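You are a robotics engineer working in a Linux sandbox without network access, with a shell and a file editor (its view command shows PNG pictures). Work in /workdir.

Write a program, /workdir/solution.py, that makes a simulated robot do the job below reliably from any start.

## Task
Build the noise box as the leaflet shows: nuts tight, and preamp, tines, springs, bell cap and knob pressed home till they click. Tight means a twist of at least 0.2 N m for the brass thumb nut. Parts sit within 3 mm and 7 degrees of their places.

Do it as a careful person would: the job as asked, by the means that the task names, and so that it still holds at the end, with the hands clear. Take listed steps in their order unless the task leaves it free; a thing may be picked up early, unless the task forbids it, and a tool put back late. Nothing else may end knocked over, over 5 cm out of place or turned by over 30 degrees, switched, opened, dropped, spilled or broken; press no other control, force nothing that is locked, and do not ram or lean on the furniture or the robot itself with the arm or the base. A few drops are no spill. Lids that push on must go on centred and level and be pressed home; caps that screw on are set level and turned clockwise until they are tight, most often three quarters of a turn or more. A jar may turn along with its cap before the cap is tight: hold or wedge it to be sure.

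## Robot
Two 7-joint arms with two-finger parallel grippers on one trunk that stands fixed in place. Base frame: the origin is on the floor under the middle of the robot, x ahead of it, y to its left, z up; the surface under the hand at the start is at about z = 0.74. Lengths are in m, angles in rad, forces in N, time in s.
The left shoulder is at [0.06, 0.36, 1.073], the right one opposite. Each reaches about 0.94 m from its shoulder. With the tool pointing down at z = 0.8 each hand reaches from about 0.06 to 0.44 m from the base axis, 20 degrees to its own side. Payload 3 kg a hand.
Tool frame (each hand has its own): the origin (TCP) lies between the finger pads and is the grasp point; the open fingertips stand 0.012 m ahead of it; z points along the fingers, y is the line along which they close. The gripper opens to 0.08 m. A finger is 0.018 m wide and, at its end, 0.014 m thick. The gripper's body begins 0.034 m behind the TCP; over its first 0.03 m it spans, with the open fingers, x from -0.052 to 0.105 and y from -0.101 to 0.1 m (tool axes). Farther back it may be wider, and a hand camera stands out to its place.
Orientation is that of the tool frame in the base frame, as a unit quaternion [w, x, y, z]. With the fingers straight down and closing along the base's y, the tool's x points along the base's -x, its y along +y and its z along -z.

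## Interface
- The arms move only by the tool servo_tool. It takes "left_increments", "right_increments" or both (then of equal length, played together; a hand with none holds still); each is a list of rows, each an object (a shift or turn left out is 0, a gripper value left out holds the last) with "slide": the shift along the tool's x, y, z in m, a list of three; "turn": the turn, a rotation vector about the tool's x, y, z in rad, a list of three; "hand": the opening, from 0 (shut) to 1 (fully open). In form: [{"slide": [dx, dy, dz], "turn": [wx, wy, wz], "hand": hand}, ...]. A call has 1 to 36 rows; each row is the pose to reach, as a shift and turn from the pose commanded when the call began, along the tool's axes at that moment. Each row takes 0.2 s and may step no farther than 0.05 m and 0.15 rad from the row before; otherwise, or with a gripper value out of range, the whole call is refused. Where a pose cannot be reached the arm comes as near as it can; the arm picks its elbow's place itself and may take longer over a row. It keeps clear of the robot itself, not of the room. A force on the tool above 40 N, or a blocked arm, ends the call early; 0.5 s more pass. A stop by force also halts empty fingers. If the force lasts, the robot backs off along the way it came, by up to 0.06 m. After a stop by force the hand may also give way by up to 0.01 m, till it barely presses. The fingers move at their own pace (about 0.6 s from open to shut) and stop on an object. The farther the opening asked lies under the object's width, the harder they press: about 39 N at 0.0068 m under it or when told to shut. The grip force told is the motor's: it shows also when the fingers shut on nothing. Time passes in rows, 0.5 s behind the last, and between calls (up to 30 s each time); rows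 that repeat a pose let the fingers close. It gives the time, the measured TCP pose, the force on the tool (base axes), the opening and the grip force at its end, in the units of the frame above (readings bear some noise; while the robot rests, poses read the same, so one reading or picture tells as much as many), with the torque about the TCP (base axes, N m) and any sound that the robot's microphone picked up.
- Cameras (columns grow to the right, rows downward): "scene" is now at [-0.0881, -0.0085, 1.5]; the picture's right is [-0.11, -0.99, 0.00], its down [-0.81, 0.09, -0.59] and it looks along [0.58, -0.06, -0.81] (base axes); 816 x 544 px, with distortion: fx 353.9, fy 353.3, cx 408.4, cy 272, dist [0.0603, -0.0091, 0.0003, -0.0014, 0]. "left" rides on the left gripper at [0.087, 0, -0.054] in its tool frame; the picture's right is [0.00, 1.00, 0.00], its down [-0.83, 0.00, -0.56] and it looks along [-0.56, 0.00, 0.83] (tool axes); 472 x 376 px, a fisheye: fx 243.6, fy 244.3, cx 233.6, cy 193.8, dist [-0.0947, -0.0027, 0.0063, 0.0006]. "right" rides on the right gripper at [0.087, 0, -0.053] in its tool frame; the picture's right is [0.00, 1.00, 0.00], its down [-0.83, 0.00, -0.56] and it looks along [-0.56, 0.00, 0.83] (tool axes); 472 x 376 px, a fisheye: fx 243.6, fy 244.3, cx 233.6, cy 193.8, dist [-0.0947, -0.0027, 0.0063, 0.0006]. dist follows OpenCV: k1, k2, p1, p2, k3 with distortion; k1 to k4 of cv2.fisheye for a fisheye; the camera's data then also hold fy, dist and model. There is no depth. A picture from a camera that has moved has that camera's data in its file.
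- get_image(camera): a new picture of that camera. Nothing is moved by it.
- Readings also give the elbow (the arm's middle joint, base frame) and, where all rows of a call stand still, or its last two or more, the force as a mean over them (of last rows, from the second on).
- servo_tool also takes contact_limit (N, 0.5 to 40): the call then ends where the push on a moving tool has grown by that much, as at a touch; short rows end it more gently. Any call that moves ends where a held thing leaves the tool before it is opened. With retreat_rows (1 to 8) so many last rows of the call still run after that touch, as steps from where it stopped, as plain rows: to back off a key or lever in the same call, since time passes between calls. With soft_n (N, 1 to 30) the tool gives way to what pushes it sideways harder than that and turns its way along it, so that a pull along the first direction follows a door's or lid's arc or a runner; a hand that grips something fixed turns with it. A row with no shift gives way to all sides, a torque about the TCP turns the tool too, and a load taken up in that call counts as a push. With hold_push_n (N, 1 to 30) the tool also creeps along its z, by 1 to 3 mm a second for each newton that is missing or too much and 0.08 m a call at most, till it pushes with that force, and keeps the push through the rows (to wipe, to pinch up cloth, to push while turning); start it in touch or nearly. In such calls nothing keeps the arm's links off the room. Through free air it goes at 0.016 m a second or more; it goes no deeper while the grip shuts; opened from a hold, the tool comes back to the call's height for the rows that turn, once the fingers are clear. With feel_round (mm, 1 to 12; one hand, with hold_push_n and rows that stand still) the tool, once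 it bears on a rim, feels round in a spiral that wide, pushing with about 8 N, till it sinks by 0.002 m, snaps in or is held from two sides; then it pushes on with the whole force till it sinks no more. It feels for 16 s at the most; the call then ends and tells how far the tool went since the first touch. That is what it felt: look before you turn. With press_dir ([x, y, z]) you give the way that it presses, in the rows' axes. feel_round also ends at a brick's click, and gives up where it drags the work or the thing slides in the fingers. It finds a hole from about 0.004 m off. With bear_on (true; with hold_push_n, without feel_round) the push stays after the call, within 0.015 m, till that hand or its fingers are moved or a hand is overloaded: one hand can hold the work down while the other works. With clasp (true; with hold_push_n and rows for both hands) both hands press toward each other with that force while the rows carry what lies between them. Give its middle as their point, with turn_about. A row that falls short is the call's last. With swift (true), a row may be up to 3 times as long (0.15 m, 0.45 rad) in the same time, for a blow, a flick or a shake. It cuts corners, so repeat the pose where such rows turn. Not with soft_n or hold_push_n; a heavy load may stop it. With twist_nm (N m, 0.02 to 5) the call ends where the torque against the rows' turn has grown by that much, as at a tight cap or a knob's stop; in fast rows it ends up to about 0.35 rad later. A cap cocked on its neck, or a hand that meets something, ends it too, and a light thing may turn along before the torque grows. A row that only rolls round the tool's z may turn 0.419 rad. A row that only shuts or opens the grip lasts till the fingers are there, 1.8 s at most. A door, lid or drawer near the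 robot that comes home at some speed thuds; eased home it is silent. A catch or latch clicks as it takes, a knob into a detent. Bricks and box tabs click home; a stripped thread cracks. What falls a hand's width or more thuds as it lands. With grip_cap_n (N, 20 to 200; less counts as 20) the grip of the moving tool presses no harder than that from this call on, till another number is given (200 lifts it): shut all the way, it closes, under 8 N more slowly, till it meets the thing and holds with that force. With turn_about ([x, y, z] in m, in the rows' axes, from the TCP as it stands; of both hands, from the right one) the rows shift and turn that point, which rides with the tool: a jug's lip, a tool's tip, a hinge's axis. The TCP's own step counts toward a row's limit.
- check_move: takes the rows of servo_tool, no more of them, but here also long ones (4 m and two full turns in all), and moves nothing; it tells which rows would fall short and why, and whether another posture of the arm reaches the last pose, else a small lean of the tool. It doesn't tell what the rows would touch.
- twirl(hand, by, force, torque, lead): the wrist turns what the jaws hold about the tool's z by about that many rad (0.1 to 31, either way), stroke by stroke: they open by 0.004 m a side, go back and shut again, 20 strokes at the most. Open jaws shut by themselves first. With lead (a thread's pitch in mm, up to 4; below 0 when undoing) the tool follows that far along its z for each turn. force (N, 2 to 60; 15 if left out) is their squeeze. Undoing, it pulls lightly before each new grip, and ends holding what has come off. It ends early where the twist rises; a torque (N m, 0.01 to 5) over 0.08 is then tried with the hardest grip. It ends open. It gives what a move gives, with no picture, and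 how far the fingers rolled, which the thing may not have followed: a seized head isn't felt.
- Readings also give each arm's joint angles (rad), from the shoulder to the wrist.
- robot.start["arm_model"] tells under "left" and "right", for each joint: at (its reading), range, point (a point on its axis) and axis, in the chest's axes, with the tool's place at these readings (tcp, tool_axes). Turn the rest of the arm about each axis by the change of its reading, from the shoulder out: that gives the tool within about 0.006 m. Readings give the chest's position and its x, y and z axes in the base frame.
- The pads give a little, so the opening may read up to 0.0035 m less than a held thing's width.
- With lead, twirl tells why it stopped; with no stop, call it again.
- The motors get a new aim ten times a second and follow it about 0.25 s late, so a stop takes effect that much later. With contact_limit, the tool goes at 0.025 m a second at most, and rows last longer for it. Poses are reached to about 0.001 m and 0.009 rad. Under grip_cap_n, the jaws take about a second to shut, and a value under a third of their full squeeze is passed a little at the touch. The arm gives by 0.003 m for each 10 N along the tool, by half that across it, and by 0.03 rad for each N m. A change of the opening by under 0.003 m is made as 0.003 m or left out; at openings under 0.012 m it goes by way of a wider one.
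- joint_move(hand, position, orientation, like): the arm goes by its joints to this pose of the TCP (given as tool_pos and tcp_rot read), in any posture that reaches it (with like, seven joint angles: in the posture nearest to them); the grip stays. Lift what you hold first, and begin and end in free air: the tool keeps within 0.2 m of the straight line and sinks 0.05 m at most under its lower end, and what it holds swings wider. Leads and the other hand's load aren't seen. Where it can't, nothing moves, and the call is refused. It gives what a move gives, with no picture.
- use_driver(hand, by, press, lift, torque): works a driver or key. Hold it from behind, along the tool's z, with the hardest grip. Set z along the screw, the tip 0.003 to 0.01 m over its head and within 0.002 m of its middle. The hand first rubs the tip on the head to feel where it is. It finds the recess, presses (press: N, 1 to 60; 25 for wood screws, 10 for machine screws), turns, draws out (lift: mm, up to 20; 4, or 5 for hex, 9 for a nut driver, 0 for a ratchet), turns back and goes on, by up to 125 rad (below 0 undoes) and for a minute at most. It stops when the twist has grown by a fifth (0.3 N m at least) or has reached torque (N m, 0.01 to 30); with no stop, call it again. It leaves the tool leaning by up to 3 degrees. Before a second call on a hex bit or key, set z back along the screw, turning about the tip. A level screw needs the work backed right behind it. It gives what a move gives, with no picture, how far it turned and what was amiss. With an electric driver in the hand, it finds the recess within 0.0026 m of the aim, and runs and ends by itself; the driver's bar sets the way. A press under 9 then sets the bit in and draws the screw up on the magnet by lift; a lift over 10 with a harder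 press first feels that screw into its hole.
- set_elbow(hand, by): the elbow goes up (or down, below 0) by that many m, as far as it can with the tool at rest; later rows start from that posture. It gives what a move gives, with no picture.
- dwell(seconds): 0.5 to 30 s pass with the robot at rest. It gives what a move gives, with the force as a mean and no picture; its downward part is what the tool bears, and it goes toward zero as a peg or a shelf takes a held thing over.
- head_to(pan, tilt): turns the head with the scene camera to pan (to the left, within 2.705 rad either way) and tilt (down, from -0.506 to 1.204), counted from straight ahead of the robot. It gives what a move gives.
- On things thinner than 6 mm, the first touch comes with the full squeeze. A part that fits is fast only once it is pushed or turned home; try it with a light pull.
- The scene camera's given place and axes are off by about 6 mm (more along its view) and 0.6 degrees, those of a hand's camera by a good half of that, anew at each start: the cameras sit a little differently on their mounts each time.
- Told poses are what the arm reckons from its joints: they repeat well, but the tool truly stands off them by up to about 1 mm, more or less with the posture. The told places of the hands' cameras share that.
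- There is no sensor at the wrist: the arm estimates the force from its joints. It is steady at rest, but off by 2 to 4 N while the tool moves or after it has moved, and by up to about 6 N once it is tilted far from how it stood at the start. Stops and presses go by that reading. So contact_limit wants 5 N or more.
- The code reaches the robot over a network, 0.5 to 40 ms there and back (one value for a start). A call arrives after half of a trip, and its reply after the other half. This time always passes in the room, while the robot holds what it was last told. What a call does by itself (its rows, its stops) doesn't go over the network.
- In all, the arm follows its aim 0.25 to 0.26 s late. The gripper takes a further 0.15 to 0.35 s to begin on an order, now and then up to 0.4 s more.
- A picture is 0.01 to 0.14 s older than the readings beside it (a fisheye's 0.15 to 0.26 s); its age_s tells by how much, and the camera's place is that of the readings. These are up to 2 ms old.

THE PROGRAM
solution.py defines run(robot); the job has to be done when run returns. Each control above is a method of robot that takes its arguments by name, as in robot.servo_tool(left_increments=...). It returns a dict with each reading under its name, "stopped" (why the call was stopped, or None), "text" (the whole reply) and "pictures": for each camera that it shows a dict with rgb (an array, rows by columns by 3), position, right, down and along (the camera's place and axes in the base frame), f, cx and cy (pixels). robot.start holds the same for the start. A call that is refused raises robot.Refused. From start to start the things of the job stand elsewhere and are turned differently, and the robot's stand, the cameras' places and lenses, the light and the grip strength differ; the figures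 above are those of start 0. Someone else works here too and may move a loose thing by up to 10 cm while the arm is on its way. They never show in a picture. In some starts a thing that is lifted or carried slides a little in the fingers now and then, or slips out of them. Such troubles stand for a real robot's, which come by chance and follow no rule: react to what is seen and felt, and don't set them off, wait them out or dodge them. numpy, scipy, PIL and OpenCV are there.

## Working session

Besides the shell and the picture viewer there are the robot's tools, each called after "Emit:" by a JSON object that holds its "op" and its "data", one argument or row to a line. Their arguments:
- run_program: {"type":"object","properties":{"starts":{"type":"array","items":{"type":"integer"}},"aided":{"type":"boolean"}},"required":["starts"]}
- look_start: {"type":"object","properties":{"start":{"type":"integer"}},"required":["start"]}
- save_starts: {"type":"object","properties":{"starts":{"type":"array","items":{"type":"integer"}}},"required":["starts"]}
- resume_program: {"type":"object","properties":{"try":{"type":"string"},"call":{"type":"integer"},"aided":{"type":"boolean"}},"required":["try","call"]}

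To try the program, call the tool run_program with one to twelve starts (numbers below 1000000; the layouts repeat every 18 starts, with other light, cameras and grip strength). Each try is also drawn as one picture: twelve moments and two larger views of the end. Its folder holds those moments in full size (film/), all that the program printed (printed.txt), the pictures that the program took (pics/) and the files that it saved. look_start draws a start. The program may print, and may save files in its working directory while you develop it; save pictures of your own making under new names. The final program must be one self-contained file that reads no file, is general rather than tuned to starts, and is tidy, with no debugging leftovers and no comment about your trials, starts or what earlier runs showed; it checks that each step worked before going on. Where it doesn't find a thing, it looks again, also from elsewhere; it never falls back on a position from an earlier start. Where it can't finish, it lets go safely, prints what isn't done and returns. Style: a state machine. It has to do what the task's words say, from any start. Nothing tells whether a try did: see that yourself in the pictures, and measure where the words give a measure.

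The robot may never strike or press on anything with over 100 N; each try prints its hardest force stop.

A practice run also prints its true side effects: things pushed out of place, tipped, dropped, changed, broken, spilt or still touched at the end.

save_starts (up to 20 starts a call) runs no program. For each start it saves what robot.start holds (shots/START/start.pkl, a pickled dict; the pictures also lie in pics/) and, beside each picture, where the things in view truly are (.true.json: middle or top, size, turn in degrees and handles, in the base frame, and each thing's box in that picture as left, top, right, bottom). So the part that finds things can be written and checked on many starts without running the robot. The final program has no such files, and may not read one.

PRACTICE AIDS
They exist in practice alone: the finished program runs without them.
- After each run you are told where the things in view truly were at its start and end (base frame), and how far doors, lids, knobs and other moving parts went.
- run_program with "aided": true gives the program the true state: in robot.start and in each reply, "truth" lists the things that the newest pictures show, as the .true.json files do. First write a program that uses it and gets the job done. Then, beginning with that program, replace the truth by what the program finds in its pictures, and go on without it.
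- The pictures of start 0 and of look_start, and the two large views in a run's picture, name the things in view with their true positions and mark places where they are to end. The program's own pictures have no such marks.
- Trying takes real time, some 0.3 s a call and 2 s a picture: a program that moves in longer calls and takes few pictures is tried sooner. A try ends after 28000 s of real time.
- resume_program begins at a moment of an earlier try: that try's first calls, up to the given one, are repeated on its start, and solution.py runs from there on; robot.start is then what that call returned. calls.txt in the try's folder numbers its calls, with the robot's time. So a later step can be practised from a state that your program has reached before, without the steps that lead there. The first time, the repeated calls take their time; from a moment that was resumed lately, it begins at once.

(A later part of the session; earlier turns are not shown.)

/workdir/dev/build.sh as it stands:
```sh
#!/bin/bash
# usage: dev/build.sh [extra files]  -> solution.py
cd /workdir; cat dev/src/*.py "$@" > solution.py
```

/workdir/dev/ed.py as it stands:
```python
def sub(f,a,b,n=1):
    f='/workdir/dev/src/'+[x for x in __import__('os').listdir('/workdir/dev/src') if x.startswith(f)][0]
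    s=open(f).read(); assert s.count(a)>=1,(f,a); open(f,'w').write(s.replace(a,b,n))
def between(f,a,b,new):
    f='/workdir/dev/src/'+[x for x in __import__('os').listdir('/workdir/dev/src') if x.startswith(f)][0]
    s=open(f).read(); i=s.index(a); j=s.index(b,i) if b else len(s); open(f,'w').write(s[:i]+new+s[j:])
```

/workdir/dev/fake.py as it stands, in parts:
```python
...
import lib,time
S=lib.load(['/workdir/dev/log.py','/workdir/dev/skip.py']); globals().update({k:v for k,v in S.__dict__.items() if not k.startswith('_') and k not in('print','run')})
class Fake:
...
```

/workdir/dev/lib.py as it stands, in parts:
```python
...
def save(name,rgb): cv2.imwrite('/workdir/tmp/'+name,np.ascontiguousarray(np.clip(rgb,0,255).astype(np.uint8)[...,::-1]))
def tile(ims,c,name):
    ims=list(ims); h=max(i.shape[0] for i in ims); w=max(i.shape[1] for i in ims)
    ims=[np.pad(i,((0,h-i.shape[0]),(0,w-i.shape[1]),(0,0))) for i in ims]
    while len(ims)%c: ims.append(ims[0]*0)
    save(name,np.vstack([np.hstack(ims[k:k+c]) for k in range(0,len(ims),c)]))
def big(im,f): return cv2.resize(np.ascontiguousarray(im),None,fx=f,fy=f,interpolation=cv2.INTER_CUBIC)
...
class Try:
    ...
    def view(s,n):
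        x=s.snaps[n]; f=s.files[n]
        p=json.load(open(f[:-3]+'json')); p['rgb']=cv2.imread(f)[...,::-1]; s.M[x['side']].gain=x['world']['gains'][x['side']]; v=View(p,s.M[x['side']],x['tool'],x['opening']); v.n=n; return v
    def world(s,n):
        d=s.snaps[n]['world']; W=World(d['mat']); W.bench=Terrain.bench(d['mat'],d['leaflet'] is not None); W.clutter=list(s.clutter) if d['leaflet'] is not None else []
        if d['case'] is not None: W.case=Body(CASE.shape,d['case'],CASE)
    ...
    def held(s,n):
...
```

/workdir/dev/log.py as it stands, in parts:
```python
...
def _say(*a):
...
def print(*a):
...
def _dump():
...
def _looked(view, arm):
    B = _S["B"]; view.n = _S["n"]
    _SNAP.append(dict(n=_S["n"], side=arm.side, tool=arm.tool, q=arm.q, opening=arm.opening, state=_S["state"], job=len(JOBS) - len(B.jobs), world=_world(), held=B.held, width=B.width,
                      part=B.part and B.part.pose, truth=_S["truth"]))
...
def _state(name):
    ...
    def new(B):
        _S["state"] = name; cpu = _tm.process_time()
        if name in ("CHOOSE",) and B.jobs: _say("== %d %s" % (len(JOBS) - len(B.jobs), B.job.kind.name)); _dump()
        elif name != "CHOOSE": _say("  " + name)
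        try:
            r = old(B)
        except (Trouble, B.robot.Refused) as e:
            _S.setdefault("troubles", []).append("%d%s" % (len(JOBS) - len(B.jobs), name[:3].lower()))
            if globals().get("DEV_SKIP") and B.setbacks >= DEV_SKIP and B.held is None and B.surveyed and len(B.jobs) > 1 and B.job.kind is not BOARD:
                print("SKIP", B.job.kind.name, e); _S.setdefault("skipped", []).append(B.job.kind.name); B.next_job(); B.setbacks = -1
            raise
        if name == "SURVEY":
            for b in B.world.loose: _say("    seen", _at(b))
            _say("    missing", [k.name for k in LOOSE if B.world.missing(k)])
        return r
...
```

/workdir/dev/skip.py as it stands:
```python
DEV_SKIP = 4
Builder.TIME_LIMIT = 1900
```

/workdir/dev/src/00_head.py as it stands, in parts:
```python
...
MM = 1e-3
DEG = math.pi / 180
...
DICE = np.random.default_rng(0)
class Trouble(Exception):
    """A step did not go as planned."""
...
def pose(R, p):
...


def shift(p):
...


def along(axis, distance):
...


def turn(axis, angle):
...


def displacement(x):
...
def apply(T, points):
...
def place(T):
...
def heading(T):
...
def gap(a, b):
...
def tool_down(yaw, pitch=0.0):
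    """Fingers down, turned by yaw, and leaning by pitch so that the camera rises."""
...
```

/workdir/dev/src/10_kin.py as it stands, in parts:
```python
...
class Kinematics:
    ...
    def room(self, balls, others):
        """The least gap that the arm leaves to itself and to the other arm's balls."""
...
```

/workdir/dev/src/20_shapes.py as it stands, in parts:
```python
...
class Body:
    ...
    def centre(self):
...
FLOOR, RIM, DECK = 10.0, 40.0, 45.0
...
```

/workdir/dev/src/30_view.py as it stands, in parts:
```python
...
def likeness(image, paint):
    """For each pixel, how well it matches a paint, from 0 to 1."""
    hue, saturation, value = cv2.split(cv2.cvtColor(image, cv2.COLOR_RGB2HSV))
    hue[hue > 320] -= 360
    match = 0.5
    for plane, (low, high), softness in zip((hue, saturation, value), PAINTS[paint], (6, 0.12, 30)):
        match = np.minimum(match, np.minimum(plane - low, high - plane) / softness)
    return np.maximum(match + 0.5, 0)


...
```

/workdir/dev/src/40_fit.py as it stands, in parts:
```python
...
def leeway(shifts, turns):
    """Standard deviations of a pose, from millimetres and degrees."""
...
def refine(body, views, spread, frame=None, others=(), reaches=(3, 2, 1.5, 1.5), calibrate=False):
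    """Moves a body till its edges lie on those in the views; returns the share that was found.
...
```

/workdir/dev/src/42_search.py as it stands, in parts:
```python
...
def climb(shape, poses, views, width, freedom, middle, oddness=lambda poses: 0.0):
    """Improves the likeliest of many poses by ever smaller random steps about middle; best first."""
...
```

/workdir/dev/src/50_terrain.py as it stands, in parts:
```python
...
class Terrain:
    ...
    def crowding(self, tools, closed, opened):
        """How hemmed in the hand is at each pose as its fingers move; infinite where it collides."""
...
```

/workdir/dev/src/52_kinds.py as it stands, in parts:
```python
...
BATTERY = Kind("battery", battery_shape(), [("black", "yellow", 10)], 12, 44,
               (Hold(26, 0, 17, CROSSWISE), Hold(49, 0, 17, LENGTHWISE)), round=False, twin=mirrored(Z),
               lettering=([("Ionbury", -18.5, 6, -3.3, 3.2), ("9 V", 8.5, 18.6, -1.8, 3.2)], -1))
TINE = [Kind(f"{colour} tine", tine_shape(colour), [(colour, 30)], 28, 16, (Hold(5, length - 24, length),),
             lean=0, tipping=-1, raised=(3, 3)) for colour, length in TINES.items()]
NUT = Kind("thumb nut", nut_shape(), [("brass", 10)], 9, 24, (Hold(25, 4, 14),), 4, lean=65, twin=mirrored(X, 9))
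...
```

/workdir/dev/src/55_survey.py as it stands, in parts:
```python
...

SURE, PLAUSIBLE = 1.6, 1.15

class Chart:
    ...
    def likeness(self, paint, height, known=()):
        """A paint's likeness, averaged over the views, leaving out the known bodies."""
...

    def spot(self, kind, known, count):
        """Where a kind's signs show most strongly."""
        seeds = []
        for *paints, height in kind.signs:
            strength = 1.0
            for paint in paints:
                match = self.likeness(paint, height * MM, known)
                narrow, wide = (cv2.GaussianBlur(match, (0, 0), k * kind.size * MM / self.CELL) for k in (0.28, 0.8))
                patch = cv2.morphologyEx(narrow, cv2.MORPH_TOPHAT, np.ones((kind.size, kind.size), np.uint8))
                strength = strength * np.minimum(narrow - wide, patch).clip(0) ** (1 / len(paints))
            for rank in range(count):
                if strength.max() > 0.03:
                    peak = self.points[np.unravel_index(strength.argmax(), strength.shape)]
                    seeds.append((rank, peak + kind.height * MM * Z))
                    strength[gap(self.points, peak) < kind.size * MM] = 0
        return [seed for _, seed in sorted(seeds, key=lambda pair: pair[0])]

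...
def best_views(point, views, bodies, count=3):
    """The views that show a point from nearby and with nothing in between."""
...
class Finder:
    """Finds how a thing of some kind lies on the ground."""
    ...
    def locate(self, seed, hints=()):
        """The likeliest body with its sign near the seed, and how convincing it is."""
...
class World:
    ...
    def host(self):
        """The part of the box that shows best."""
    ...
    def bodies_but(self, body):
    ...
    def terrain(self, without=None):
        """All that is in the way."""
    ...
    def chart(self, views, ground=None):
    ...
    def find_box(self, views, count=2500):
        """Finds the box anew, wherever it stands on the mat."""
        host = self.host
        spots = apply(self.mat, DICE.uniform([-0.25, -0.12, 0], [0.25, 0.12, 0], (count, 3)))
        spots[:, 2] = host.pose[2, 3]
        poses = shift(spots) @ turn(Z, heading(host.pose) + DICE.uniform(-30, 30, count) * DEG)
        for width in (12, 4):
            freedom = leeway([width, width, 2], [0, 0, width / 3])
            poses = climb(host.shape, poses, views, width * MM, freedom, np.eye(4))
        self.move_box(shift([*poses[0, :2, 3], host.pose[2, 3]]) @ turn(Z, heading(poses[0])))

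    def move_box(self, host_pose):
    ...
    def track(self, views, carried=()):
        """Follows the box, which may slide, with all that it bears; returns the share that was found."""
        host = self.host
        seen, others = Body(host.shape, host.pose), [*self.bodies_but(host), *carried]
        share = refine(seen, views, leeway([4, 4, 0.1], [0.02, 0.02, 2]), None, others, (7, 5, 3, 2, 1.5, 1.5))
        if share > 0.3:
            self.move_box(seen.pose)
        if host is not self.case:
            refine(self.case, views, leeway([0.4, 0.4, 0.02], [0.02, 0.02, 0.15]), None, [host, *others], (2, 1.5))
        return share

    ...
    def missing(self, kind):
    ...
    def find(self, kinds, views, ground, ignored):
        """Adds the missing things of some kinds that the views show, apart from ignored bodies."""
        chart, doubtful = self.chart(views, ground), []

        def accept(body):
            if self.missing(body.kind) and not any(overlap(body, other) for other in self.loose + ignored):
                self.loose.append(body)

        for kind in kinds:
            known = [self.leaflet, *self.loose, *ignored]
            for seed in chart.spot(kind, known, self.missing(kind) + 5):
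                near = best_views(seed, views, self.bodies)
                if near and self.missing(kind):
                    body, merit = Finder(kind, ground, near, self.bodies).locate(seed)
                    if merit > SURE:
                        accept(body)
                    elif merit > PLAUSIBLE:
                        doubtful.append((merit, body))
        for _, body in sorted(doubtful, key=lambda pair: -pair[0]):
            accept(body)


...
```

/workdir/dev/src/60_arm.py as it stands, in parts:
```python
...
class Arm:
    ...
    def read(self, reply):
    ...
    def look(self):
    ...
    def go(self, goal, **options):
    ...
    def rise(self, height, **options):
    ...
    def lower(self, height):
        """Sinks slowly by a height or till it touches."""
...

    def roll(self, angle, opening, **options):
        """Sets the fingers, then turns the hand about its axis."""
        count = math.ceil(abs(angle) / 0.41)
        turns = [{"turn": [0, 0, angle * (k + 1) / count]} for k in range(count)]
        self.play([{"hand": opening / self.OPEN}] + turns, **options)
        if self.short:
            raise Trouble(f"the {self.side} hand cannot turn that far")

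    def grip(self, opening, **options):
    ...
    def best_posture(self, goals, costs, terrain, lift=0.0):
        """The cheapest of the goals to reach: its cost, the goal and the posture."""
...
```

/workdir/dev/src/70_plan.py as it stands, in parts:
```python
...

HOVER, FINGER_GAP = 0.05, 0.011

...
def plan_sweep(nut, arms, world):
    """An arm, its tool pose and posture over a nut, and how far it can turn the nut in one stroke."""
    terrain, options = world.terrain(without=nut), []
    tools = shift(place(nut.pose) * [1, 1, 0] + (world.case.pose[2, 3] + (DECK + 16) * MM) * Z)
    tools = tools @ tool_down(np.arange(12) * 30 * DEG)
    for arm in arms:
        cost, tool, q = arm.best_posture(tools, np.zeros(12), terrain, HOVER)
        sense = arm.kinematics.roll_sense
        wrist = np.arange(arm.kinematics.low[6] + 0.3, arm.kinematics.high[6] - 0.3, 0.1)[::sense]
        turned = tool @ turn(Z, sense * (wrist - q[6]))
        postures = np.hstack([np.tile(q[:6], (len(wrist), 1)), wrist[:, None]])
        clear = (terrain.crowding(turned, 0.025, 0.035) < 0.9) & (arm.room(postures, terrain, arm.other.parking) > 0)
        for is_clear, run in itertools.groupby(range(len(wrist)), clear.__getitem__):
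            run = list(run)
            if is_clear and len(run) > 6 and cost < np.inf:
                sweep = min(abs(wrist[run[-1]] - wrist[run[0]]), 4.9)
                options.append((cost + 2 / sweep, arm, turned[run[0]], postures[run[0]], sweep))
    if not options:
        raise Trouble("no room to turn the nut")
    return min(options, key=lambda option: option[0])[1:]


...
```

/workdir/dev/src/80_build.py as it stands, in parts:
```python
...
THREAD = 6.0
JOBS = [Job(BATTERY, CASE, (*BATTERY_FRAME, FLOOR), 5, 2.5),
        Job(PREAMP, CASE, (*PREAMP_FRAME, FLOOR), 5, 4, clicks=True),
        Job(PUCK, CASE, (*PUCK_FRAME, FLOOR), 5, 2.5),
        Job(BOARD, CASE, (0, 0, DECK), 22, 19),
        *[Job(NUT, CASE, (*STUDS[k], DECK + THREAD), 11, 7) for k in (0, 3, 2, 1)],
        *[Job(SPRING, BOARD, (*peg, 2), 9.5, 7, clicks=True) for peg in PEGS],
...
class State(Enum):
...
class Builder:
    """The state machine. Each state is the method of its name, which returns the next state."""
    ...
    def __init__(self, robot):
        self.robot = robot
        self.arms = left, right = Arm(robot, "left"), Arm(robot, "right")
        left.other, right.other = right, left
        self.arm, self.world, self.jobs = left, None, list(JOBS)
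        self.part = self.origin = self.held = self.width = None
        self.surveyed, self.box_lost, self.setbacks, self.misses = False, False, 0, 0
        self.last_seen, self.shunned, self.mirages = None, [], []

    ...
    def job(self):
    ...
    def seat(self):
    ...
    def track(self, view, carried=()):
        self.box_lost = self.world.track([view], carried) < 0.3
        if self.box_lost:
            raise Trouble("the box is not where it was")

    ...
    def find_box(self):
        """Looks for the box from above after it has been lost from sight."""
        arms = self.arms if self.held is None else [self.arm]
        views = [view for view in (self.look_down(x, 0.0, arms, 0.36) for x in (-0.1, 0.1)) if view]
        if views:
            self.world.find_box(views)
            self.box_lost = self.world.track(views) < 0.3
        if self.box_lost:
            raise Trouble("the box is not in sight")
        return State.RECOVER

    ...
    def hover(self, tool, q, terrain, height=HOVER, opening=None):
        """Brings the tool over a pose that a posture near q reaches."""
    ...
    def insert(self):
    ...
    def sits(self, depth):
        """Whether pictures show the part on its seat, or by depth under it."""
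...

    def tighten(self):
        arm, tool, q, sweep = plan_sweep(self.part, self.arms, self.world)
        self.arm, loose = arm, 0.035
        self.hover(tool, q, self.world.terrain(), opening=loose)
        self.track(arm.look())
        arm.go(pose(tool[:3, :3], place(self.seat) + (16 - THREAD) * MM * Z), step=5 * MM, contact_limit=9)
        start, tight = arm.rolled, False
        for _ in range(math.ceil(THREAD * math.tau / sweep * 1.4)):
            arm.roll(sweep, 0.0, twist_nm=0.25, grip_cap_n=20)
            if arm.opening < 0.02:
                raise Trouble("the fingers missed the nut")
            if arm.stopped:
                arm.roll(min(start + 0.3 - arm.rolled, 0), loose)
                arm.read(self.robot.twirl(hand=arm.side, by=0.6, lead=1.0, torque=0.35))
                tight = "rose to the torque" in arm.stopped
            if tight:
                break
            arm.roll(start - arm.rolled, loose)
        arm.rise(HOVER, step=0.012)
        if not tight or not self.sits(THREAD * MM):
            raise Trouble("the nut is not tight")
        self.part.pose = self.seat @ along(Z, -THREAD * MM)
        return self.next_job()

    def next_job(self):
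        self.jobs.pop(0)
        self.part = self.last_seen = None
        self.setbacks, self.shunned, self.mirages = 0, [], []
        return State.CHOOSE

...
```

View /workdir/tmp/a.png

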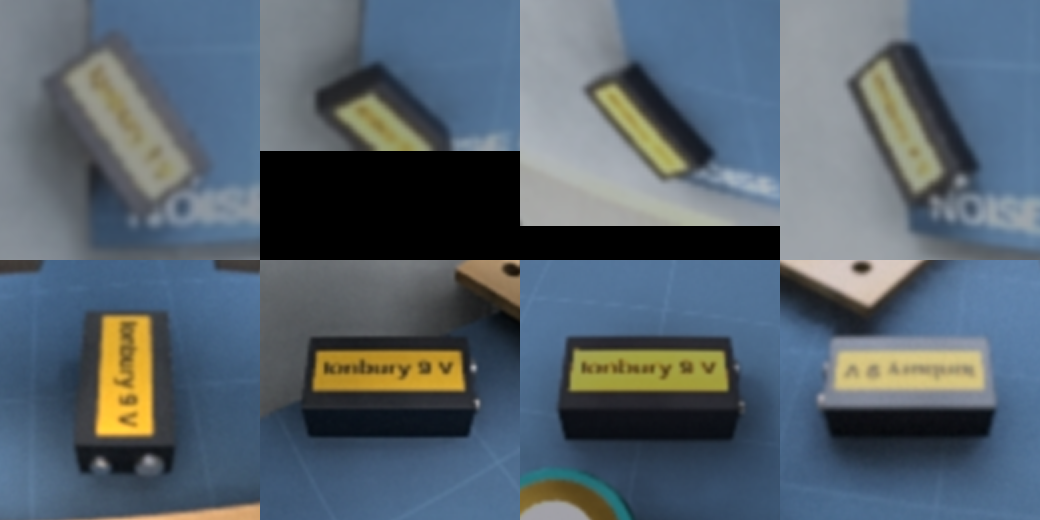

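```bash
cd /workdir; export OMP_NUM_THREADS=1 OPENBLAS_NUM_THREADS=1; cat dev/ed.py; python - <<'E'
import sys; sys.path.insert(0,'dev')
from ed import *
between('55','        host = self.host\n        seen, others','        if host is not self.case:','''        host, others = self.host, [*self.bodies_but(self.host), *carried]

        def fit(guess):
            seen, spread = Body(host.shape, guess), leeway([4, 4, 0.1], [0.02, 0.02, 2])
            return refine(seen, views, spread, None, others, (7, 5, 3, 2, 1.5, 1.5)), seen.pose

        share, found = fit(host.pose)
        if share < 0.62:
            freedom = leeway([4, 4, 0], [0, 0, 1.7])
            guesses = host.pose @ displacement(2 * freedom * DICE.normal(size=(600, 6)))
            again, moved = fit(climb(host.shape, guesses, views, 3 * MM, freedom, np.eye(4))[0])
            share, found = (again, moved) if again > share + 0.04 else (share, found)
        if share > IN_SIGHT:
            self.move_box(found)
''')
sub('55','SURE, PLAUSIBLE = 1.6, 1.15','SURE, PLAUSIBLE, IN_SIGHT = 1.6, 1.15, 0.4')
sub('80','self.world.track([view], carried) < 0.3','self.world.track([view], carried) < IN_SIGHT')
sub('80','self.world.track(views) < 0.3','self.world.track(views) < IN_SIGHT')
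E
grep -n "def track" -A24 dev/src/55_survey.py | tail -8
cd dev; python - <<'E'
from lib import *
import time
for r,ns in (('018_start241',(803,809,838,846,863)),('018_start243',(709,)),('018_start244',(776,779,790,812))):
    t=Try(r)
    for n in ns:
        W=t.world(n); h=t.held(n); t0=time.time(); s=W.track([t.view(n)],[h]*(h is not None)); T=[q for q in t.snaps[n]['truth'] if 'board' in q['name']]
        print(r,n,round(s,2),round(time.time()-t0,2),(place(W.host.pose)*1e3).round(1),round(heading(W.host.pose)/DEG,1),T and (T[0]['centre'],T[0]['yaw']))
E
cat ../runs/01[678]*/log.txt | grep -o "track ([0-9.]*" | cut -c8-10 | sort | uniq -c
```

```text
def sub(f,a,b,n=1):
    f='/workdir/dev/src/'+[x for x in __import__('os').listdir('/workdir/dev/src') if x.startswith(f)][0]
    s=open(f).read(); assert s.count(a)>=1,(f,a); open(f,'w').write(s.replace(a,b,n))
def between(f,a,b,new):
    f='/workdir/dev/src/'+[x for x in __import__('os').listdir('/workdir/dev/src') if x.startswith(f)][0]
    s=open(f).read(); i=s.index(a); j=s.index(b,i) if b else len(s); open(f,'w').write(s[:i]+new+s[j:])
241-            refine(self.case, views, leeway([0.4, 0.4, 0.02], [0.02, 0.02, 0.15]), None, [host, *others], (2, 1.5))
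242-        return share
243-
244-    def review(self, part, views):
245-        """Measures a part's neighbours anew, and looks for those that have gone or come."""
246-        ground = self.ground()
247-        for body in self.loose[:]:
248-            near = best_views(body.centre, views, self.bodies_but(body))
018_start241 803 0.93 0.45 [578.1 -98.9 795.4] -92.8 ([0.578, -0.098, 0.81], -93.0)
018_start241 809 0.92 0.43 [577.8 -98.9 795.4] -92.8 ([0.578, -0.098, 0.81], -93.0)
018_start241 838 0.87 0.43 [578.9 -97.9 795.3] -93.2 ([0.578, -0.098, 0.81], -93.0)
018_start241 846 0.9 0.38 [578.8 -97.9 795.3] -93.2 ([0.578, -0.098, 0.81], -93.0)
018_start241 863 0.89 0.57 [579.  -98.2 795.3] -93.1 ([0.578, -0.098, 0.81], -93.0)
018_start243 709 0.92 0.41 [632.8 -92.3 795.5] -90.8 ([0.633, -0.093, 0.81], -91.0)
018_start244 776 0.41 0.25 [ 633.  -140.3  795.9] -94.2 ([0.633, -0.149, 0.81], -94.0)
018_start244 779 0.43 0.25 [ 633.2 -139.3  795.9] -94.4 ([0.633, -0.149, 0.81], -94.0)
018_start244 790 0.85 0.22 [ 632.4 -148.3  795.9] -94.3 ([0.633, -0.149, 0.81], -94.0)
018_start244 812 0.9 0.41 [ 632.4 -148.6  795.8] -93.6 ([0.633, -0.149, 0.81], -94.0)
      2 0.0
      3 0.1
      5 0.3
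     18 0.4
     38 0.5
    134 0.6
    306 0.7
    313 0.8
     47 0.9
```

```bash
cd /workdir; export OMP_NUM_THREADS=1 OPENBLAS_NUM_THREADS=1; python - <<'E'
import sys; sys.path.insert(0,'dev')
from ed import *
between('55','            again, moved = fit(climb','        if share > IN_SIGHT','''            rough = climb(host.shape, guesses, views, 3 * MM, freedom, np.eye(4))[0]
            again, moved = max(map(fit, rough @ along(X, MM * np.arange(-14, 15, 7))), key=lambda pair: pair[0])
            share, found = (again, moved) if again > share + 0.04 else (share, found)
''')
E
cd dev; python - <<'E'
from lib import *
import time
for r,ns in (('018_start241',(803,809,838,846,863)),('018_start243',(709,)),('018_start244',(776,779,790,812))):
    t=Try(r)
    for n in ns:
        W=t.world(n); h=t.held(n); t0=time.time(); s=W.track([t.view(n)],[h]*(h is not None)); T=[q for q in t.snaps[n]['truth'] if 'board' in q['name']]
        print(r,n,round(s,2),round(time.time()-t0,2),(place(W.host.pose)*1e3).round(1),round(heading(W.host.pose)/DEG,1),T and (T[0]['centre'],T[0]['yaw']))
# sweep at the rear right
for r,n in (('018_start241',803),('018_start243',709),('018_start244',776),('018_start235',589)):
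    t=Try(r); W=t.world(n); W.track([t.view(n)]); nut=[b for b in W.fitted if b.kind is NUT][1]; terrain=W.terrain(without=nut)
    tools=shift(place(nut.pose)*[1,1,0]+(W.case.pose[2,3]+(DECK+16)*MM)*Z)@tool_down(np.arange(36)*10*DEG)
    print(r,' '.join('%.1f'%c if c<9 else '-' for c in terrain.crowding(tools,.025,.035)), [round(gap(place(nut.pose)[:2],b.centre[:2])*1e3) for b in W.loose if b.kind is TINE[1]])
E
grep -h "sweep" ../runs/018*/log.txt | awk '{print $4,$5}' | sort | uniq -c; sed -n 1,95p src/10_kin.py
```

```text
018_start241 803 0.93 0.63 [578.1 -98.9 795.4] -92.8 ([0.578, -0.098, 0.81], -93.0)
018_start241 809 0.92 0.64 [577.8 -98.9 795.4] -92.8 ([0.578, -0.098, 0.81], -93.0)
018_start241 838 0.87 0.69 [578.9 -97.9 795.3] -93.2 ([0.578, -0.098, 0.81], -93.0)
018_start241 846 0.9 0.58 [578.8 -97.9 795.3] -93.2 ([0.578, -0.098, 0.81], -93.0)
018_start241 863 0.89 0.95 [579.  -98.2 795.3] -93.1 ([0.578, -0.098, 0.81], -93.0)
018_start243 709 0.92 0.69 [632.8 -92.3 795.5] -90.8 ([0.633, -0.093, 0.81], -91.0)
018_start244 776 0.88 0.39 [ 632.4 -148.2  795.9] -94.0 ([0.633, -0.149, 0.81], -94.0)
018_start244 779 0.87 0.39 [ 632.5 -148.1  795.9] -93.9 ([0.633, -0.149, 0.81], -94.0)
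018_start244 790 0.85 0.32 [ 632.4 -148.3  795.9] -94.3 ([0.633, -0.149, 0.81], -94.0)
018_start244 812 0.9 0.69 [ 632.5 -148.6  795.8] -93.6 ([0.633, -0.149, 0.81], -94.0)
018_start241 - - - - - - - 0.2 0.2 0.9 0.9 - - 0.9 0.2 0.5 - - - - - - - - - 0.2 0.9 - 0.9 0.9 0.9 - 0.9 0.5 - - [61]
018_start243 - - - - - 0.9 0.2 0.2 0.9 - - - 0.9 0.5 0.2 0.9 - - - - - - - 0.9 0.2 0.5 0.9 0.9 0.5 0.5 0.9 0.5 0.2 0.9 - - [64]
018_start244 - - - - - - 0.9 0.5 0.5 0.5 0.9 0.9 0.9 0.5 0.2 0.5 - - - - - - - - 0.9 0.5 0.9 - - - - - 0.9 0.5 - - [58]
018_start235 - - - - - 0.9 0.2 0.4 0.9 - - - - - 0.2 0.2 0.9 - - - - - - 0.9 0.2 0.4 0.5 0.2 0.2 0.2 0.2 0.5 0.2 0.2 0.9 - [71]
      1 grip_cap_n=20) 
      1 left 1.6
      2 left 1.7
      6 left 1.8
      2 left 1.9
      1 left 2.0
      6 left 4.9
      3 right 1.0
      8 right 1.1
      6 right 1.2
     35 right 4.9

# ----------------------------------------------------------------------------------- kinematics

class Kinematics:
    """Forward and inverse kinematics of one arm, and balls that cover its links."""

    RADII = MM * np.array([95, 80, 75, 110, 80, 80, 105, 75, 80, 85, 65, 60, 45, 45, 35, 35])
    HAND_BALLS = MM * np.array([[0, 0, -205], [0, 0, -120], [0, 70, -65], [0, -70, -65], [88, 0, -62], [0, 0, -10]])

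    def __init__(self, start, side):
        model = start["arm_model"][side]
        chest, axes = np.array(start["chest position"]), np.array(start["chest axes"]).T
        self.at = np.array(model["at"])
        self.low, self.high = np.array(model["range"]).T
        self.points = np.array(model["point"]) @ axes.T + chest
        self.axes = unit(np.array(model["axis"]) @ axes.T)
        self.tool = pose(nearest_rotation(axes @ np.array(model["tool_axes"]).T),
                         axes @ model["tcp"] + chest)
        self.shoulder, self.roll_sense = self.points[1], round(self.axes[6] @ self.tool[:3, 2])
        self.rest = np.array([0.0, 0.2, 0.0, 2.0, 0.0, 0.9, (self.low[6] + self.high[6]) / 2])
        self.skew = np.array([np.cross(np.eye(3), axis) for axis in self.axes])

    def forward(self, q):
        """The tool's pose, with every joint's point and axis."""
        R, t = np.tile(np.eye(3), (len(q), 1, 1)), np.zeros((len(q), 3))
        points, axes = [], []
        for point, axis, K, angle in zip(self.points, self.axes, self.skew, (q - self.at).T):
            points.append(R @ point + t)
            axes.append(R @ axis)
            angle = angle[:, None, None]
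            R = R @ (np.eye(3) + np.sin(angle) * K + (1 - np.cos(angle)) * (K @ K))
            t = points[-1] - R @ point
        return pose(R, t) @ self.tool, np.stack(points, 1), np.stack(axes, 1)

    def balls(self, q):
        tool, points, _ = self.forward(q)
        shoulder, upper, elbow, wrist = (points[:, k] for k in (1, 2, 3, 5))
        links = [shoulder - drop * Z for drop in (0.3, 0.2, 0.1, 0.0)]
        links += [(shoulder + upper) / 2, upper, elbow, (2 * elbow + wrist) / 3,
                  (elbow + 2 * wrist) / 3, wrist]
        return np.concatenate([np.stack(links, 1), apply(tool, self.HAND_BALLS)], 1)

    def room(self, balls, others):
        """The least gap that the arm leaves to itself and to the other arm's balls."""
        def between(mine, theirs, centres):
            apart = gap(balls[:, mine, None], centres[:, None, theirs])
            return (apart - self.RADII[mine, None] - self.RADII[theirs]).min((1, 2))

        return np.minimum.reduce([between(np.s_[9:], np.s_[:5], balls),
                                  between(np.s_[12:], np.s_[5:9], balls),
                                  between(np.s_[4:], np.s_[:], others)])

    def strain(self, q):
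        """How awkward postures are, and the gradient of that."""
        weight = np.array([0.0, 0.0, 0.25, 0.0, 0.1, 0.0, 0.03])
        low = self.low + [0.4, 0.3, 0.4, 1.0, 0.4, 0.4, 0.7]
        high = self.high - [0.4, 0.3, 0.4, 0.35, 0.4, 0.3, 0.7]
        over = np.maximum(q - high, 0) - np.maximum(low - q, 0)
        steep = np.array([6.0, 8.0, 6.0, 14.0, 6.0, 8.0, 4.0])
        off = q - self.rest
        return (weight * off ** 2 + steep * over ** 2).sum(1), 2 * (weight * off + steep * over)

    def solve(self, goals, q, relax=True, steps=26):
        """Postures near the seeds q for the goals, and whether each reaches its goal."""
        low, high = self.low + [0.1, 0.1, 0.1, 0.55, 0.1, 0.15, 0.2], self.high - [0.1, 0.1, 0.1, 0.2, 0.1, 0.1, 0.2]
        for step in range(steps + 1):
            tool, points, axes = self.forward(q)
            twist = rotation_vector(goals[..., :3, :3] @ tool[:, :3, :3].swapaxes(1, 2))
            error = np.hstack([place(goals) - place(tool), 0.3 * twist])
            if step == steps:
                break
            J = np.concatenate([np.cross(axes, place(tool)[:, None] - points), 0.3 * axes], 2)
            pull = np.zeros_like(q)
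            if relax and step < steps - 5:
                pull = np.clip(-0.12 * self.strain(q)[1], -0.2, 0.2)
            error -= np.einsum("njk,nj->nk", J, pull)
            damped = J.swapaxes(1, 2) @ J + 2e-4 * np.eye(6)
            move = pull + (J @ np.linalg.solve(damped, error[..., None]))[..., 0]
            move /= np.maximum(1, np.abs(move).max(1) / 0.5)[:, None]
            q = np.clip(q + move, low, high)
        return q, np.linalg.norm(error, axis=1) < MM

    def seeds(self, goals, swivel):
        """Rough postures for the goals, with the elbow swung aside by swivel."""
        q = np.tile(self.rest, (len(goals), 1))
        reach = place(goals @ along(Z, -0.2)) - self.shoulder
        q[:, 0] = np.arctan2(reach[:, 1], reach[:, 0]) * np.sign(self.axes[0, 2]) - swivel
        q[:, 1] += 0.5 * abs(swivel)
        q[:, 2] = swivel
        tool, _, axes = self.forward(q)
        have, want = tool[:, :3, 1], goals[:, :3, 1]
        roll = np.arctan2((want * np.cross(axes[:, 6], have)).sum(1), (want * have).sum(1))
        q[:, 6] = np.clip(q[:, 6] + roll, self.low[6], self.high[6])
        return q
```

```bash
cd /workdir/dev; export OMP_NUM_THREADS=1 OPENBLAS_NUM_THREADS=1; python - <<'E'
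from lib import *
for r,n in (('018_start241',803),('018_start243',709),('018_start244',776),('018_start235',589),('018_start235',480)):
    t=Try(r); W=t.world(n); W.track([t.view(n)]); nut=[b for b in W.fitted if b.kind is NUT][1]; terrain=W.terrain(without=nut)
    print(r,W.case.pose[2,3],[(round(gap(place(nut.pose)[:2],b.centre[:2])*1e3),apply(b.pose,b.shape.hull)[:,2].max().round(4)) for b in W.loose if b.kind is TINE[1]])
    for h in (16,19,21):
        tools=shift(place(nut.pose)*[1,1,0]+(W.case.pose[2,3]+(DECK+h)*MM)*Z)@tool_down(np.arange(36)*10*DEG)
        print(h,' '.join('%.1f'%c if c<9 else ' - ' for c in terrain.crowding(tools,.025,.035)))
E
```

```text
018_start241 0.7503928074684191 [(61, np.float64(0.8565))]
16  -   -   -   -   -   -   -  0.2 0.2 0.9 0.9  -   -  0.9 0.2 0.5  -   -   -   -   -   -   -   -   -  0.2 0.9  -  0.9 0.9 0.9  -  0.9 0.5  -   - 
19  -   -   -   -   -   -   -  0.2 0.2 0.9 0.9  -   -  0.9 0.2 0.5  -   -   -   -   -   -   -   -   -  0.2 0.9 0.9 0.9 0.9 0.9 0.9 0.9 0.5  -   - 
21  -   -   -   -   -  0.9 0.9 0.2 0.2 0.9 0.9 0.9 0.9 0.9 0.2 0.5 0.9 0.9  -   -   -   -   -  0.9 0.9 0.2 0.9 0.9 0.9 0.9 0.9 0.9 0.9 0.5 0.9 0.9
018_start243 0.7504730912389806 [(64, np.float64(0.8565))]
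16  -   -   -   -   -  0.9 0.2 0.2 0.9  -   -   -  0.9 0.5 0.2 0.9  -   -   -   -   -   -   -  0.9 0.2 0.5 0.9 0.9 0.5 0.5 0.9 0.5 0.2 0.9  -   - 
19  -   -   -   -   -  0.9 0.2 0.2 0.9  -   -   -  0.9 0.5 0.2 0.9  -   -   -   -   -   -   -  0.9 0.2 0.5 0.9 0.9 0.5 0.5 0.9 0.5 0.2 0.9  -   - 
21  -   -   -   -  0.9 0.9 0.2 0.2 0.9 0.9 0.9 0.9 0.9 0.5 0.2 0.9 0.9  -   -   -   -   -  0.9 0.9 0.2 0.5 0.9 0.9 0.5 0.5 0.9 0.5 0.2 0.9 0.9  - 
018_start244 0.7509111463975584 [(58, np.float64(0.857))]
16  -   -   -   -   -   -  0.9 0.5 0.5 0.5 0.9 0.9 0.9 0.5 0.2 0.5  -   -   -   -   -   -   -   -  0.9 0.5 0.9  -   -   -   -   -  0.9 0.5  -   - 
19  -   -   -   -   -   -  0.9 0.5 0.2 0.5 0.9 0.9 0.9 0.5 0.2 0.5  -   -   -   -   -   -   -   -  0.9 0.5 0.9 0.9 0.9 0.9 0.9 0.9 0.9 0.5  -   - 
21  -   -   -   -   -  0.9 0.9 0.5 0.2 0.5 0.9 0.9 0.9 0.5 0.2 0.5 0.9  -   -   -   -   -   -  0.9 0.9 0.5 0.9 0.9 0.9 0.9 0.9 0.9 0.9 0.5 0.9  - 
018_start235 0.7506352506609181 [(71, np.float64(0.8567))]
16  -   -   -   -   -  0.9 0.2 0.4 0.9  -   -   -   -   -  0.2 0.2 0.9  -   -   -   -   -   -  0.9 0.2 0.4 0.5 0.2 0.2 0.2 0.2 0.5 0.2 0.2 0.9  - 
19  -   -   -   -   -  0.9 0.2 0.4 0.9  -   -   -   -   -  0.2 0.2 0.9  -   -   -   -   -   -  0.9 0.2 0.4 0.5 0.2 0.2 0.2 0.2 0.5 0.2 0.2 0.9  - 
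21  -   -   -   -  0.9 0.9 0.2 0.4 0.9 0.9 0.9 0.9 0.9 0.9 0.2 0.2 0.9 0.9  -   -   -   -  0.9 0.9 0.2 0.4 0.5 0.2 0.2 0.2 0.2 0.5 0.2 0.2 0.9 0.9
018_start235 0.7505915875411272 [(73, np.float64(0.8567))]
16  -   -   -   -   -  0.9 0.2 0.2 0.9  -   -   -   -   -  0.2 0.2 0.9  -   -   -   -   -   -  0.9 0.2 0.2 0.2 0.2 0.2 0.2 0.2 0.2 0.2 0.2 0.9  - 
19  -   -   -   -   -  0.9 0.2 0.2 0.9  -   -   -   -   -  0.2 0.2 0.9  -   -   -   -   -   -  0.9 0.2 0.2 0.2 0.2 0.2 0.2 0.2 0.2 0.2 0.2 0.9  - 
21  -   -   -   -  0.9 0.9 0.2 0.2 0.9 0.9 0.9 0.9 0.9 0.9 0.2 0.2 0.9 0.9  -   -   -   -  0.9 0.9 0.2 0.2 0.2 0.2 0.2 0.2 0.2 0.2 0.2 0.2 0.9 0.9
```

```bash
cd /workdir; export OMP_NUM_THREADS=1 OPENBLAS_NUM_THREADS=1; python - <<'E'
import sys; sys.path.insert(0,'dev')
from ed import *
between('80','    def tighten(self):','    def next_job','''    def tighten(self):
        """Runs a nut down its thread with a light grip, and pulls it tight with a firm one."""
        arm, tool, q, sweep = plan_sweep(self.part, self.arms, self.world)
        self.arm, thread = arm, THREAD * math.tau
        self.hover(tool, q, self.world.terrain(), opening=ROUND_THE_NUT)
        self.track(arm.look())
        arm.go(pose(tool[:3, :3], [*self.seat[:2, 3], tool[2, 3]]), step=5 * MM, contact_limit=9)
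        start, met, tight = arm.rolled, False, False
        for _ in range(math.ceil(thread / sweep) + 10):
            firm = met or self.turned > thread - 0.5
            if firm:
                arm.roll(min(sweep, 1.5), 0.0, step=0.1, twist_nm=0.33, grip_cap_n=200)
            else:
                arm.roll(min(sweep, thread - self.turned), 0.0, twist_nm=0.25, grip_cap_n=20)
            if arm.opening < 0.02:
                raise Trouble("the fingers missed the nut")
            self.turned, met = self.turned + arm.rolled - start, "torque grew" in arm.stopped
            tight = firm and met and self.turned > thread - 2
            if tight:
                break
            arm.roll(start - arm.rolled, ROUND_THE_NUT)
        arm.grip(ROUND_THE_NUT)
        arm.rise(HOVER, step=0.012)
        if not tight or not self.sits(THREAD * MM):
            raise Trouble("the nut is not tight")
        self.part.pose = self.seat @ along(Z, -THREAD * MM)
        return self.next_job()

''')
sub('80','self.setbacks, self.shunned, self.mirages = 0, [], []','self.setbacks, self.turned, self.shunned, self.mirages = 0, 0.0, [], []')
sub('80','self.last_seen, self.shunned, self.mirages = None, [], []','self.last_seen, self.turned, self.shunned, self.mirages = None, 0.0, [], []')
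sub('60','def roll(self, angle, opening, **options):','def roll(self, angle, opening, step=0.41, **options):')
sub('60','math.ceil(abs(angle) / 0.41)','math.ceil(abs(angle) / step)')
sub('70','HOVER, FINGER_GAP = 0.05, 0.011','HOVER, FINGER_GAP, ROUND_THE_NUT = 0.05, 0.011, 0.035')
between('70','    terrain, options = world.terrain(without=nut), []','    if not options:','''    terrain, options = world.terrain(without=nut), []
    for arm, height in itertools.product(arms, (16, 20)):
        tools = shift([*nut.pose[:2, 3], world.host.pose[2, 3] + height * MM]) @ tool_down(np.arange(12) * 30 * DEG)
        cost, tool, q = arm.best_posture(tools, np.zeros(12), terrain, HOVER)
        sense = arm.kinematics.roll_sense
        wrist = np.arange(arm.kinematics.low[6] + 0.2, arm.kinematics.high[6] - 0.2, 0.1)[::sense]
        turned = tool @ turn(Z, sense * (wrist - q[6]))
        postures = np.hstack([np.tile(q[:6], (len(wrist), 1)), wrist[:, None]])
        clear = terrain.crowding(turned, 0.025, ROUND_THE_NUT) < np.inf
        clear &= arm.room(postures, terrain, arm.other.parking) > 0
        for is_clear, run in itertools.groupby(range(len(wrist)), clear.__getitem__):
            run = list(run)[1:-1]
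            if is_clear and len(run) > 4 and cost < np.inf:
                sweep = min(abs(wrist[run[-1]] - wrist[run[0]]), 4.9)
                options.append((cost + 2 / sweep + 0.1 * height, arm, turned[run[0]], postures[run[0]], sweep))
''')
sub('30','''    hue, saturation, value = cv2.split''','''    if paint == "odd":  # anything that stands out from its background
        return np.minimum(gap(image, cv2.medianBlur(image.clip(0, 255).astype(np.uint8), 81)) / 70, 1)
    hue, saturation, value = cv2.split''')
sub('55','def spot(self, kind, known, count):\n        """Where a kind\'s signs show most strongly."""','def spot(self, kind, signs, known, count):\n        """Where signs of a kind show most strongly."""')
sub('55','in kind.signs:','in signs:')
sub('55','''        for kind in kinds:
            known = [self.leaflet, *self.loose, *ignored]
            for seed in chart.spot(kind, known, self.missing(kind) + 5):
''','''        for kind, signs in [(kind, kind.signs) for kind in kinds] + [(kind, [("odd", 10)]) for kind in kinds]:
            known = [self.leaflet, *self.loose, *ignored]
            for seed in chart.spot(kind, signs, known, self.missing(kind) + 5) if self.missing(kind) else ():
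''')
E
grep -n "twirl\|twist" dev/fake.py | cut -c1-200
cd dev; python t_surv3.py 018_start242 018_start235 018_start236 018_start237 018_start239 018_start241 018_start243 018_start244 017_start218 2>&1 | cut -c1-250
```

```text
14:    def twirl(s,hand,**kw): s.turned=0; return dict(s.state,stopped='the twist at the wrist rose to the torque asked for')
23:            q[0,6]+=r['turn'][2]*s.K[side].roll_sense; assert s.K[side].low[6]<q[0,6]<s.K[side].high[6]; s.turned+=max(r['turn'][2],0); return s.put(side,q[0],stopped='twist' if s.turned>38 and 'tw
018_start242 47s missing ['battery'] [] [('knob', [344.0, 62.0, 8.0], 0), ('bell cap', [477.0, 45.0, -2.0], 0)]
018_start235 20s missing [] [] [('knob', [425.0, -104.0, 2.0], 91), ('bell cap', [370.0, -141.0, 7.0], 0)]
018_start236 30s missing [] [] [('knob', [349.0, -143.0, 8.0], 0), ('bell cap', [225.0, 186.0, -1.0], 0)]
018_start237 24s missing [] [] [('knob', [329.0, -43.0, 9.0], 0), ('bell cap', [268.0, 145.0, 7.0], 0)]
018_start239 24s missing [] [] [('knob', [225.0, 186.0, -1.0], 0), ('bell cap', [17.0, -124.0, 7.0], 0)]
018_start241 37s missing [] [] [('knob', [266.0, -148.0, 8.0], 0), ('bell cap', [360.0, 157.0, 7.0], 0)]
018_start243 22s missing [] ['nut 5mm t89/90'] [('knob', [233.0, -181.0, -1.0], 0), ('bell cap', [205.0, 10.0, 7.0], 0)]
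018_start244 18s missing [] [] [('knob', [368.0, -148.0, 8.0], 0), ('bell cap', [468.0, -9.0, -2.0], 0)]
017_start218 44s missing [] [] [('knob', [348.0, -142.0, 9.0], 0), ('bell cap', [225.0, 186.0, -1.0], 0)]
```

```bash
cd /workdir/dev; export OMP_NUM_THREADS=1 OPENBLAS_NUM_THREADS=1; python - <<'E'
from lib import *
t=Try('018_start242'); ns=[n for n,x in t.snaps.items() if x['state']=='SURVEY' and n in t.files]; first=min(n for n,x in t.snaps.items() if x['state']!='SURVEY'); W=t.world(first)
V=[t.view(n) for n in ns]; V=[v for v in V if place(v.pose)[2]>0.749+0.265]
ch=W.chart(V,W.bench); K=[W.leaflet,W.case]+W.loose; S=ch.spot(BATTERY,[('odd',10)],K,8); print([ (s*1e3).round() for s in S])
for seed in S:
    near=best_views(seed,V,W.bodies); b,m=Finder(BATTERY,W.bench,near,W.bodies).locate(seed); print([v.n for v in near],b.centre,m)
save('a.png',big(255*np.dstack([ch.likeness('odd',.01,K)]*3)[::-1],2))
E
```

```text
[array([346., 490., 752.]), array([347.,  30., 752.]), array([ 347., -167.,  752.]), array([347., -85., 752.]), array([ 347., -272.,  752.]), array([346., 123., 752.]), array([411., 308., 761.]), array([346., 205., 752.])]
[4, 13] [0.357 0.498 0.755] 0.24386039340522825
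[13, 16, 4] [0.356 0.037 0.762] 0.6711625709709339
[16, 43, 13] [ 0.359 -0.166  0.757] 0.8833626132241342
[16, 43, 13] [ 0.357 -0.079  0.769] 0.6751090254736418
[43, 16, 46] [ 0.355 -0.264  0.766] 0.7337461752733255
[13, 16, 4] [0.354 0.121 0.766] 0.6574150751897673
[4, 13, 7] [0.412 0.3   0.758] 1.5181393107839258
[13, 4, 16] [0.362 0.21  0.757] 0.660632430422649
```

View /workdir/tmp/a.png

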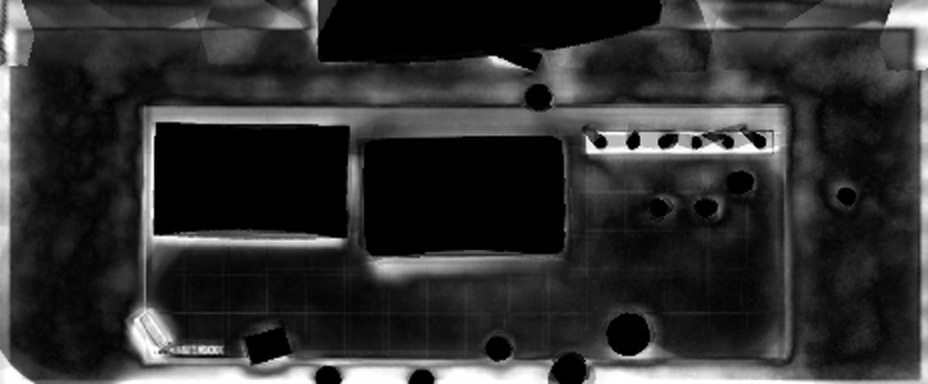

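```bash
cd /workdir; export OMP_NUM_THREADS=1 OPENBLAS_NUM_THREADS=1; python - <<'E'
import sys; sys.path.insert(0,'dev')
from ed import *
sub('55','np.ones((kind.size, kind.size), np.uint8)','np.ones((1, kind.size + 16), np.uint8)')
E
sed -i "s/stopped='twist' if/stopped='the torque grew' if/" dev/fake.py; sed -n 20,25p dev/fake.py | cut -c1-330
cd dev; (python t_surv3.py 018_start242 018_start235 018_start236 018_start237 018_start239 018_start241 018_start243 018_start244 2>&1 | cut -c1-150 > /tmp/s1 &  python t_surv3.py $(cd ../runs; ls -d 017_*) 2>&1 | cut -c1-150 >/tmp/s2; wait); cat /tmp/s1 /tmp/s2
```

```text
        r=dict(r,hand=rows[0]['hand']) if 'hand' in rows[0] else r
        if 'hand' in r: s.state[side+'_opening']=r['hand']*0.08 or (0.024 if S._S['state']=='TIGHTEN' else S._S['w']-.001)
        if 'turn' in r and 'slide' not in r:
            q[0,6]+=r['turn'][2]*s.K[side].roll_sense; assert s.K[side].low[6]<q[0,6]<s.K[side].high[6]; s.turned+=max(r['turn'][2],0); return s.put(side,q[0],stopped='the torque grew' if s.turned>38 and 'twist_nm' in kw else None)
        T=s.K[side].forward(q)[0]@pose(rotation(r.get('turn',[0,0,0])),r.get('slide',[0,0,0])); q,ok=s.K[side].solve(T,q,False)
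        if not ok[0]: S._say('UNREACHABLE')
018_start242 41s missing [] [] [('knob', [344.0, 62.0, 8.0], 0), ('bell cap', [477.0, 45.0, -2.0], 0)]
018_start235 22s missing [] [] [('knob', [425.0, -105.0, 1.0], 91), ('bell cap', [370.0, -141.0, 7.0], 0)]
018_start236 31s missing [] [] [('knob', [348.0, -142.0, 9.0], 0), ('bell cap', [225.0, 186.0, -1.0], 0)]
018_start237 25s missing [] [] [('knob', [329.0, -43.0, 9.0], 0), ('bell cap', [268.0, 145.0, 7.0], 0)]
018_start239 27s missing [] [] [('knob', [225.0, 186.0, -1.0], 0), ('bell cap', [17.0, -124.0, 7.0], 0)]
018_start241 38s missing [] [] [('knob', [266.0, -148.0, 8.0], 0), ('bell cap', [360.0, 157.0, 7.0], 0)]
018_start243 23s missing [] ['nut 5mm t89/90'] [('knob', [233.0, -180.0, -1.0], 0), ('bell cap', [205.0, 10.0, 7.0], 0)]
018_start244 12s missing [] [] [('knob', [368.0, -148.0, 8.0], 0), ('bell cap', [468.0, -9.0, -2.0], 0)]
017_start217 21s missing [] [] [('knob', [425.0, -104.0, 1.0], 92), ('bell cap', [370.0, -140.0, 7.0], 0)]
017_start218 37s missing [] [] [('knob', [348.0, -142.0, 8.0], 0), ('bell cap', [225.0, 186.0, -1.0], 0)]
017_start219 25s missing [] [] [('knob', [329.0, -43.0, 9.0], 0), ('bell cap', [268.0, 146.0, 8.0], 0)]
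017_start221 21s missing [] [] [('knob', [226.0, 187.0, -0.0], 0), ('bell cap', [18.0, -124.0, 7.0], 0)]
017_start223 28s missing [] ['spring 6mm t87/92'] [('knob', [265.0, -147.0, 9.0], 0), ('bell cap', [359.0, 158.0, 7.0], 0)]
017_start225 22s missing [] [] [('knob', [233.0, -180.0, -1.0], 0), ('bell cap', [204.0, 10.0, 7.0], 0)]
017_start229 16s missing [] [] [('knob', [211.0, 205.0, -0.0], 0), ('bell cap', [300.0, 196.0, 2.0], 19)]
017_start230 22s missing [] [] [('knob', [428.0, -150.0, -1.0], 0), ('bell cap', [365.0, -30.0, 7.0], 0)]
```

```bash
cd /workdir; export OMP_NUM_THREADS=1 OPENBLAS_NUM_THREADS=1; sed -i "s/if s.turned>38 and/if S._S['B'].turned>37 and/" dev/fake.py
cat > dev/short.py <<'E'
DEV_SKIP = 2
DEV_JOBS = [3, 4, 5, *range(11, 20)]
Builder.TIME_LIMIT = 1250
E
python - <<'E'
s=open('/workdir/dev/log.py').read()
s=s.replace('''        if name in ("CHOOSE",) and B.jobs: _say("== %d %s" % (len(JOBS) - len(B.jobs), B.job.kind.name)); _dump()''','''        if name in ("CHOOSE",) and B.jobs: _say("== %d %s" % (JOBS.index(B.job), B.job.kind.name)); _dump()''')
s=s.replace('job=len(JOBS) - len(B.jobs)','job=JOBS.index(B.job)').replace('"%d%s" % (len(JOBS) - len(B.jobs), name[:3].lower())','"%d%s" % (JOBS.index(B.job), name[:3].lower())')
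s=s.replace('''        if name == "SURVEY":''','''        if name == "TIGHTEN": _say("    nuts", [(t["centre"][2], t["yaw"]) for t in _S["truth"] if "nut" in t["name"] and t["centre"][2] > 0.79])
        if name == "VERIFY" and r is State.TIGHTEN: _say("    nuts", [(t["centre"][2], t["yaw"]) for t in _S["truth"] if "nut" in t["name"] and t["centre"][2] > 0.79])
        if name == "SURVEY":''')
open('/workdir/dev/log.py','w').write(s)
E
dev/build.sh dev/log.py dev/short.py; timeout 300 python dev/fake.py 200 2>&1 | tail -3; grep -c . /tmp/fake/log.txt; grep -E "sweep|!!" /tmp/fake/log.txt
```

```text
left 0 skipped None troubles  cpu 52 mem 174
296
 221      0     sweep right 4.9
 273      0     sweep right 0.9
 399      0     sweep right 4.9
 472      0     sweep right 4.9
 852      0 !! The noise box is built.
```

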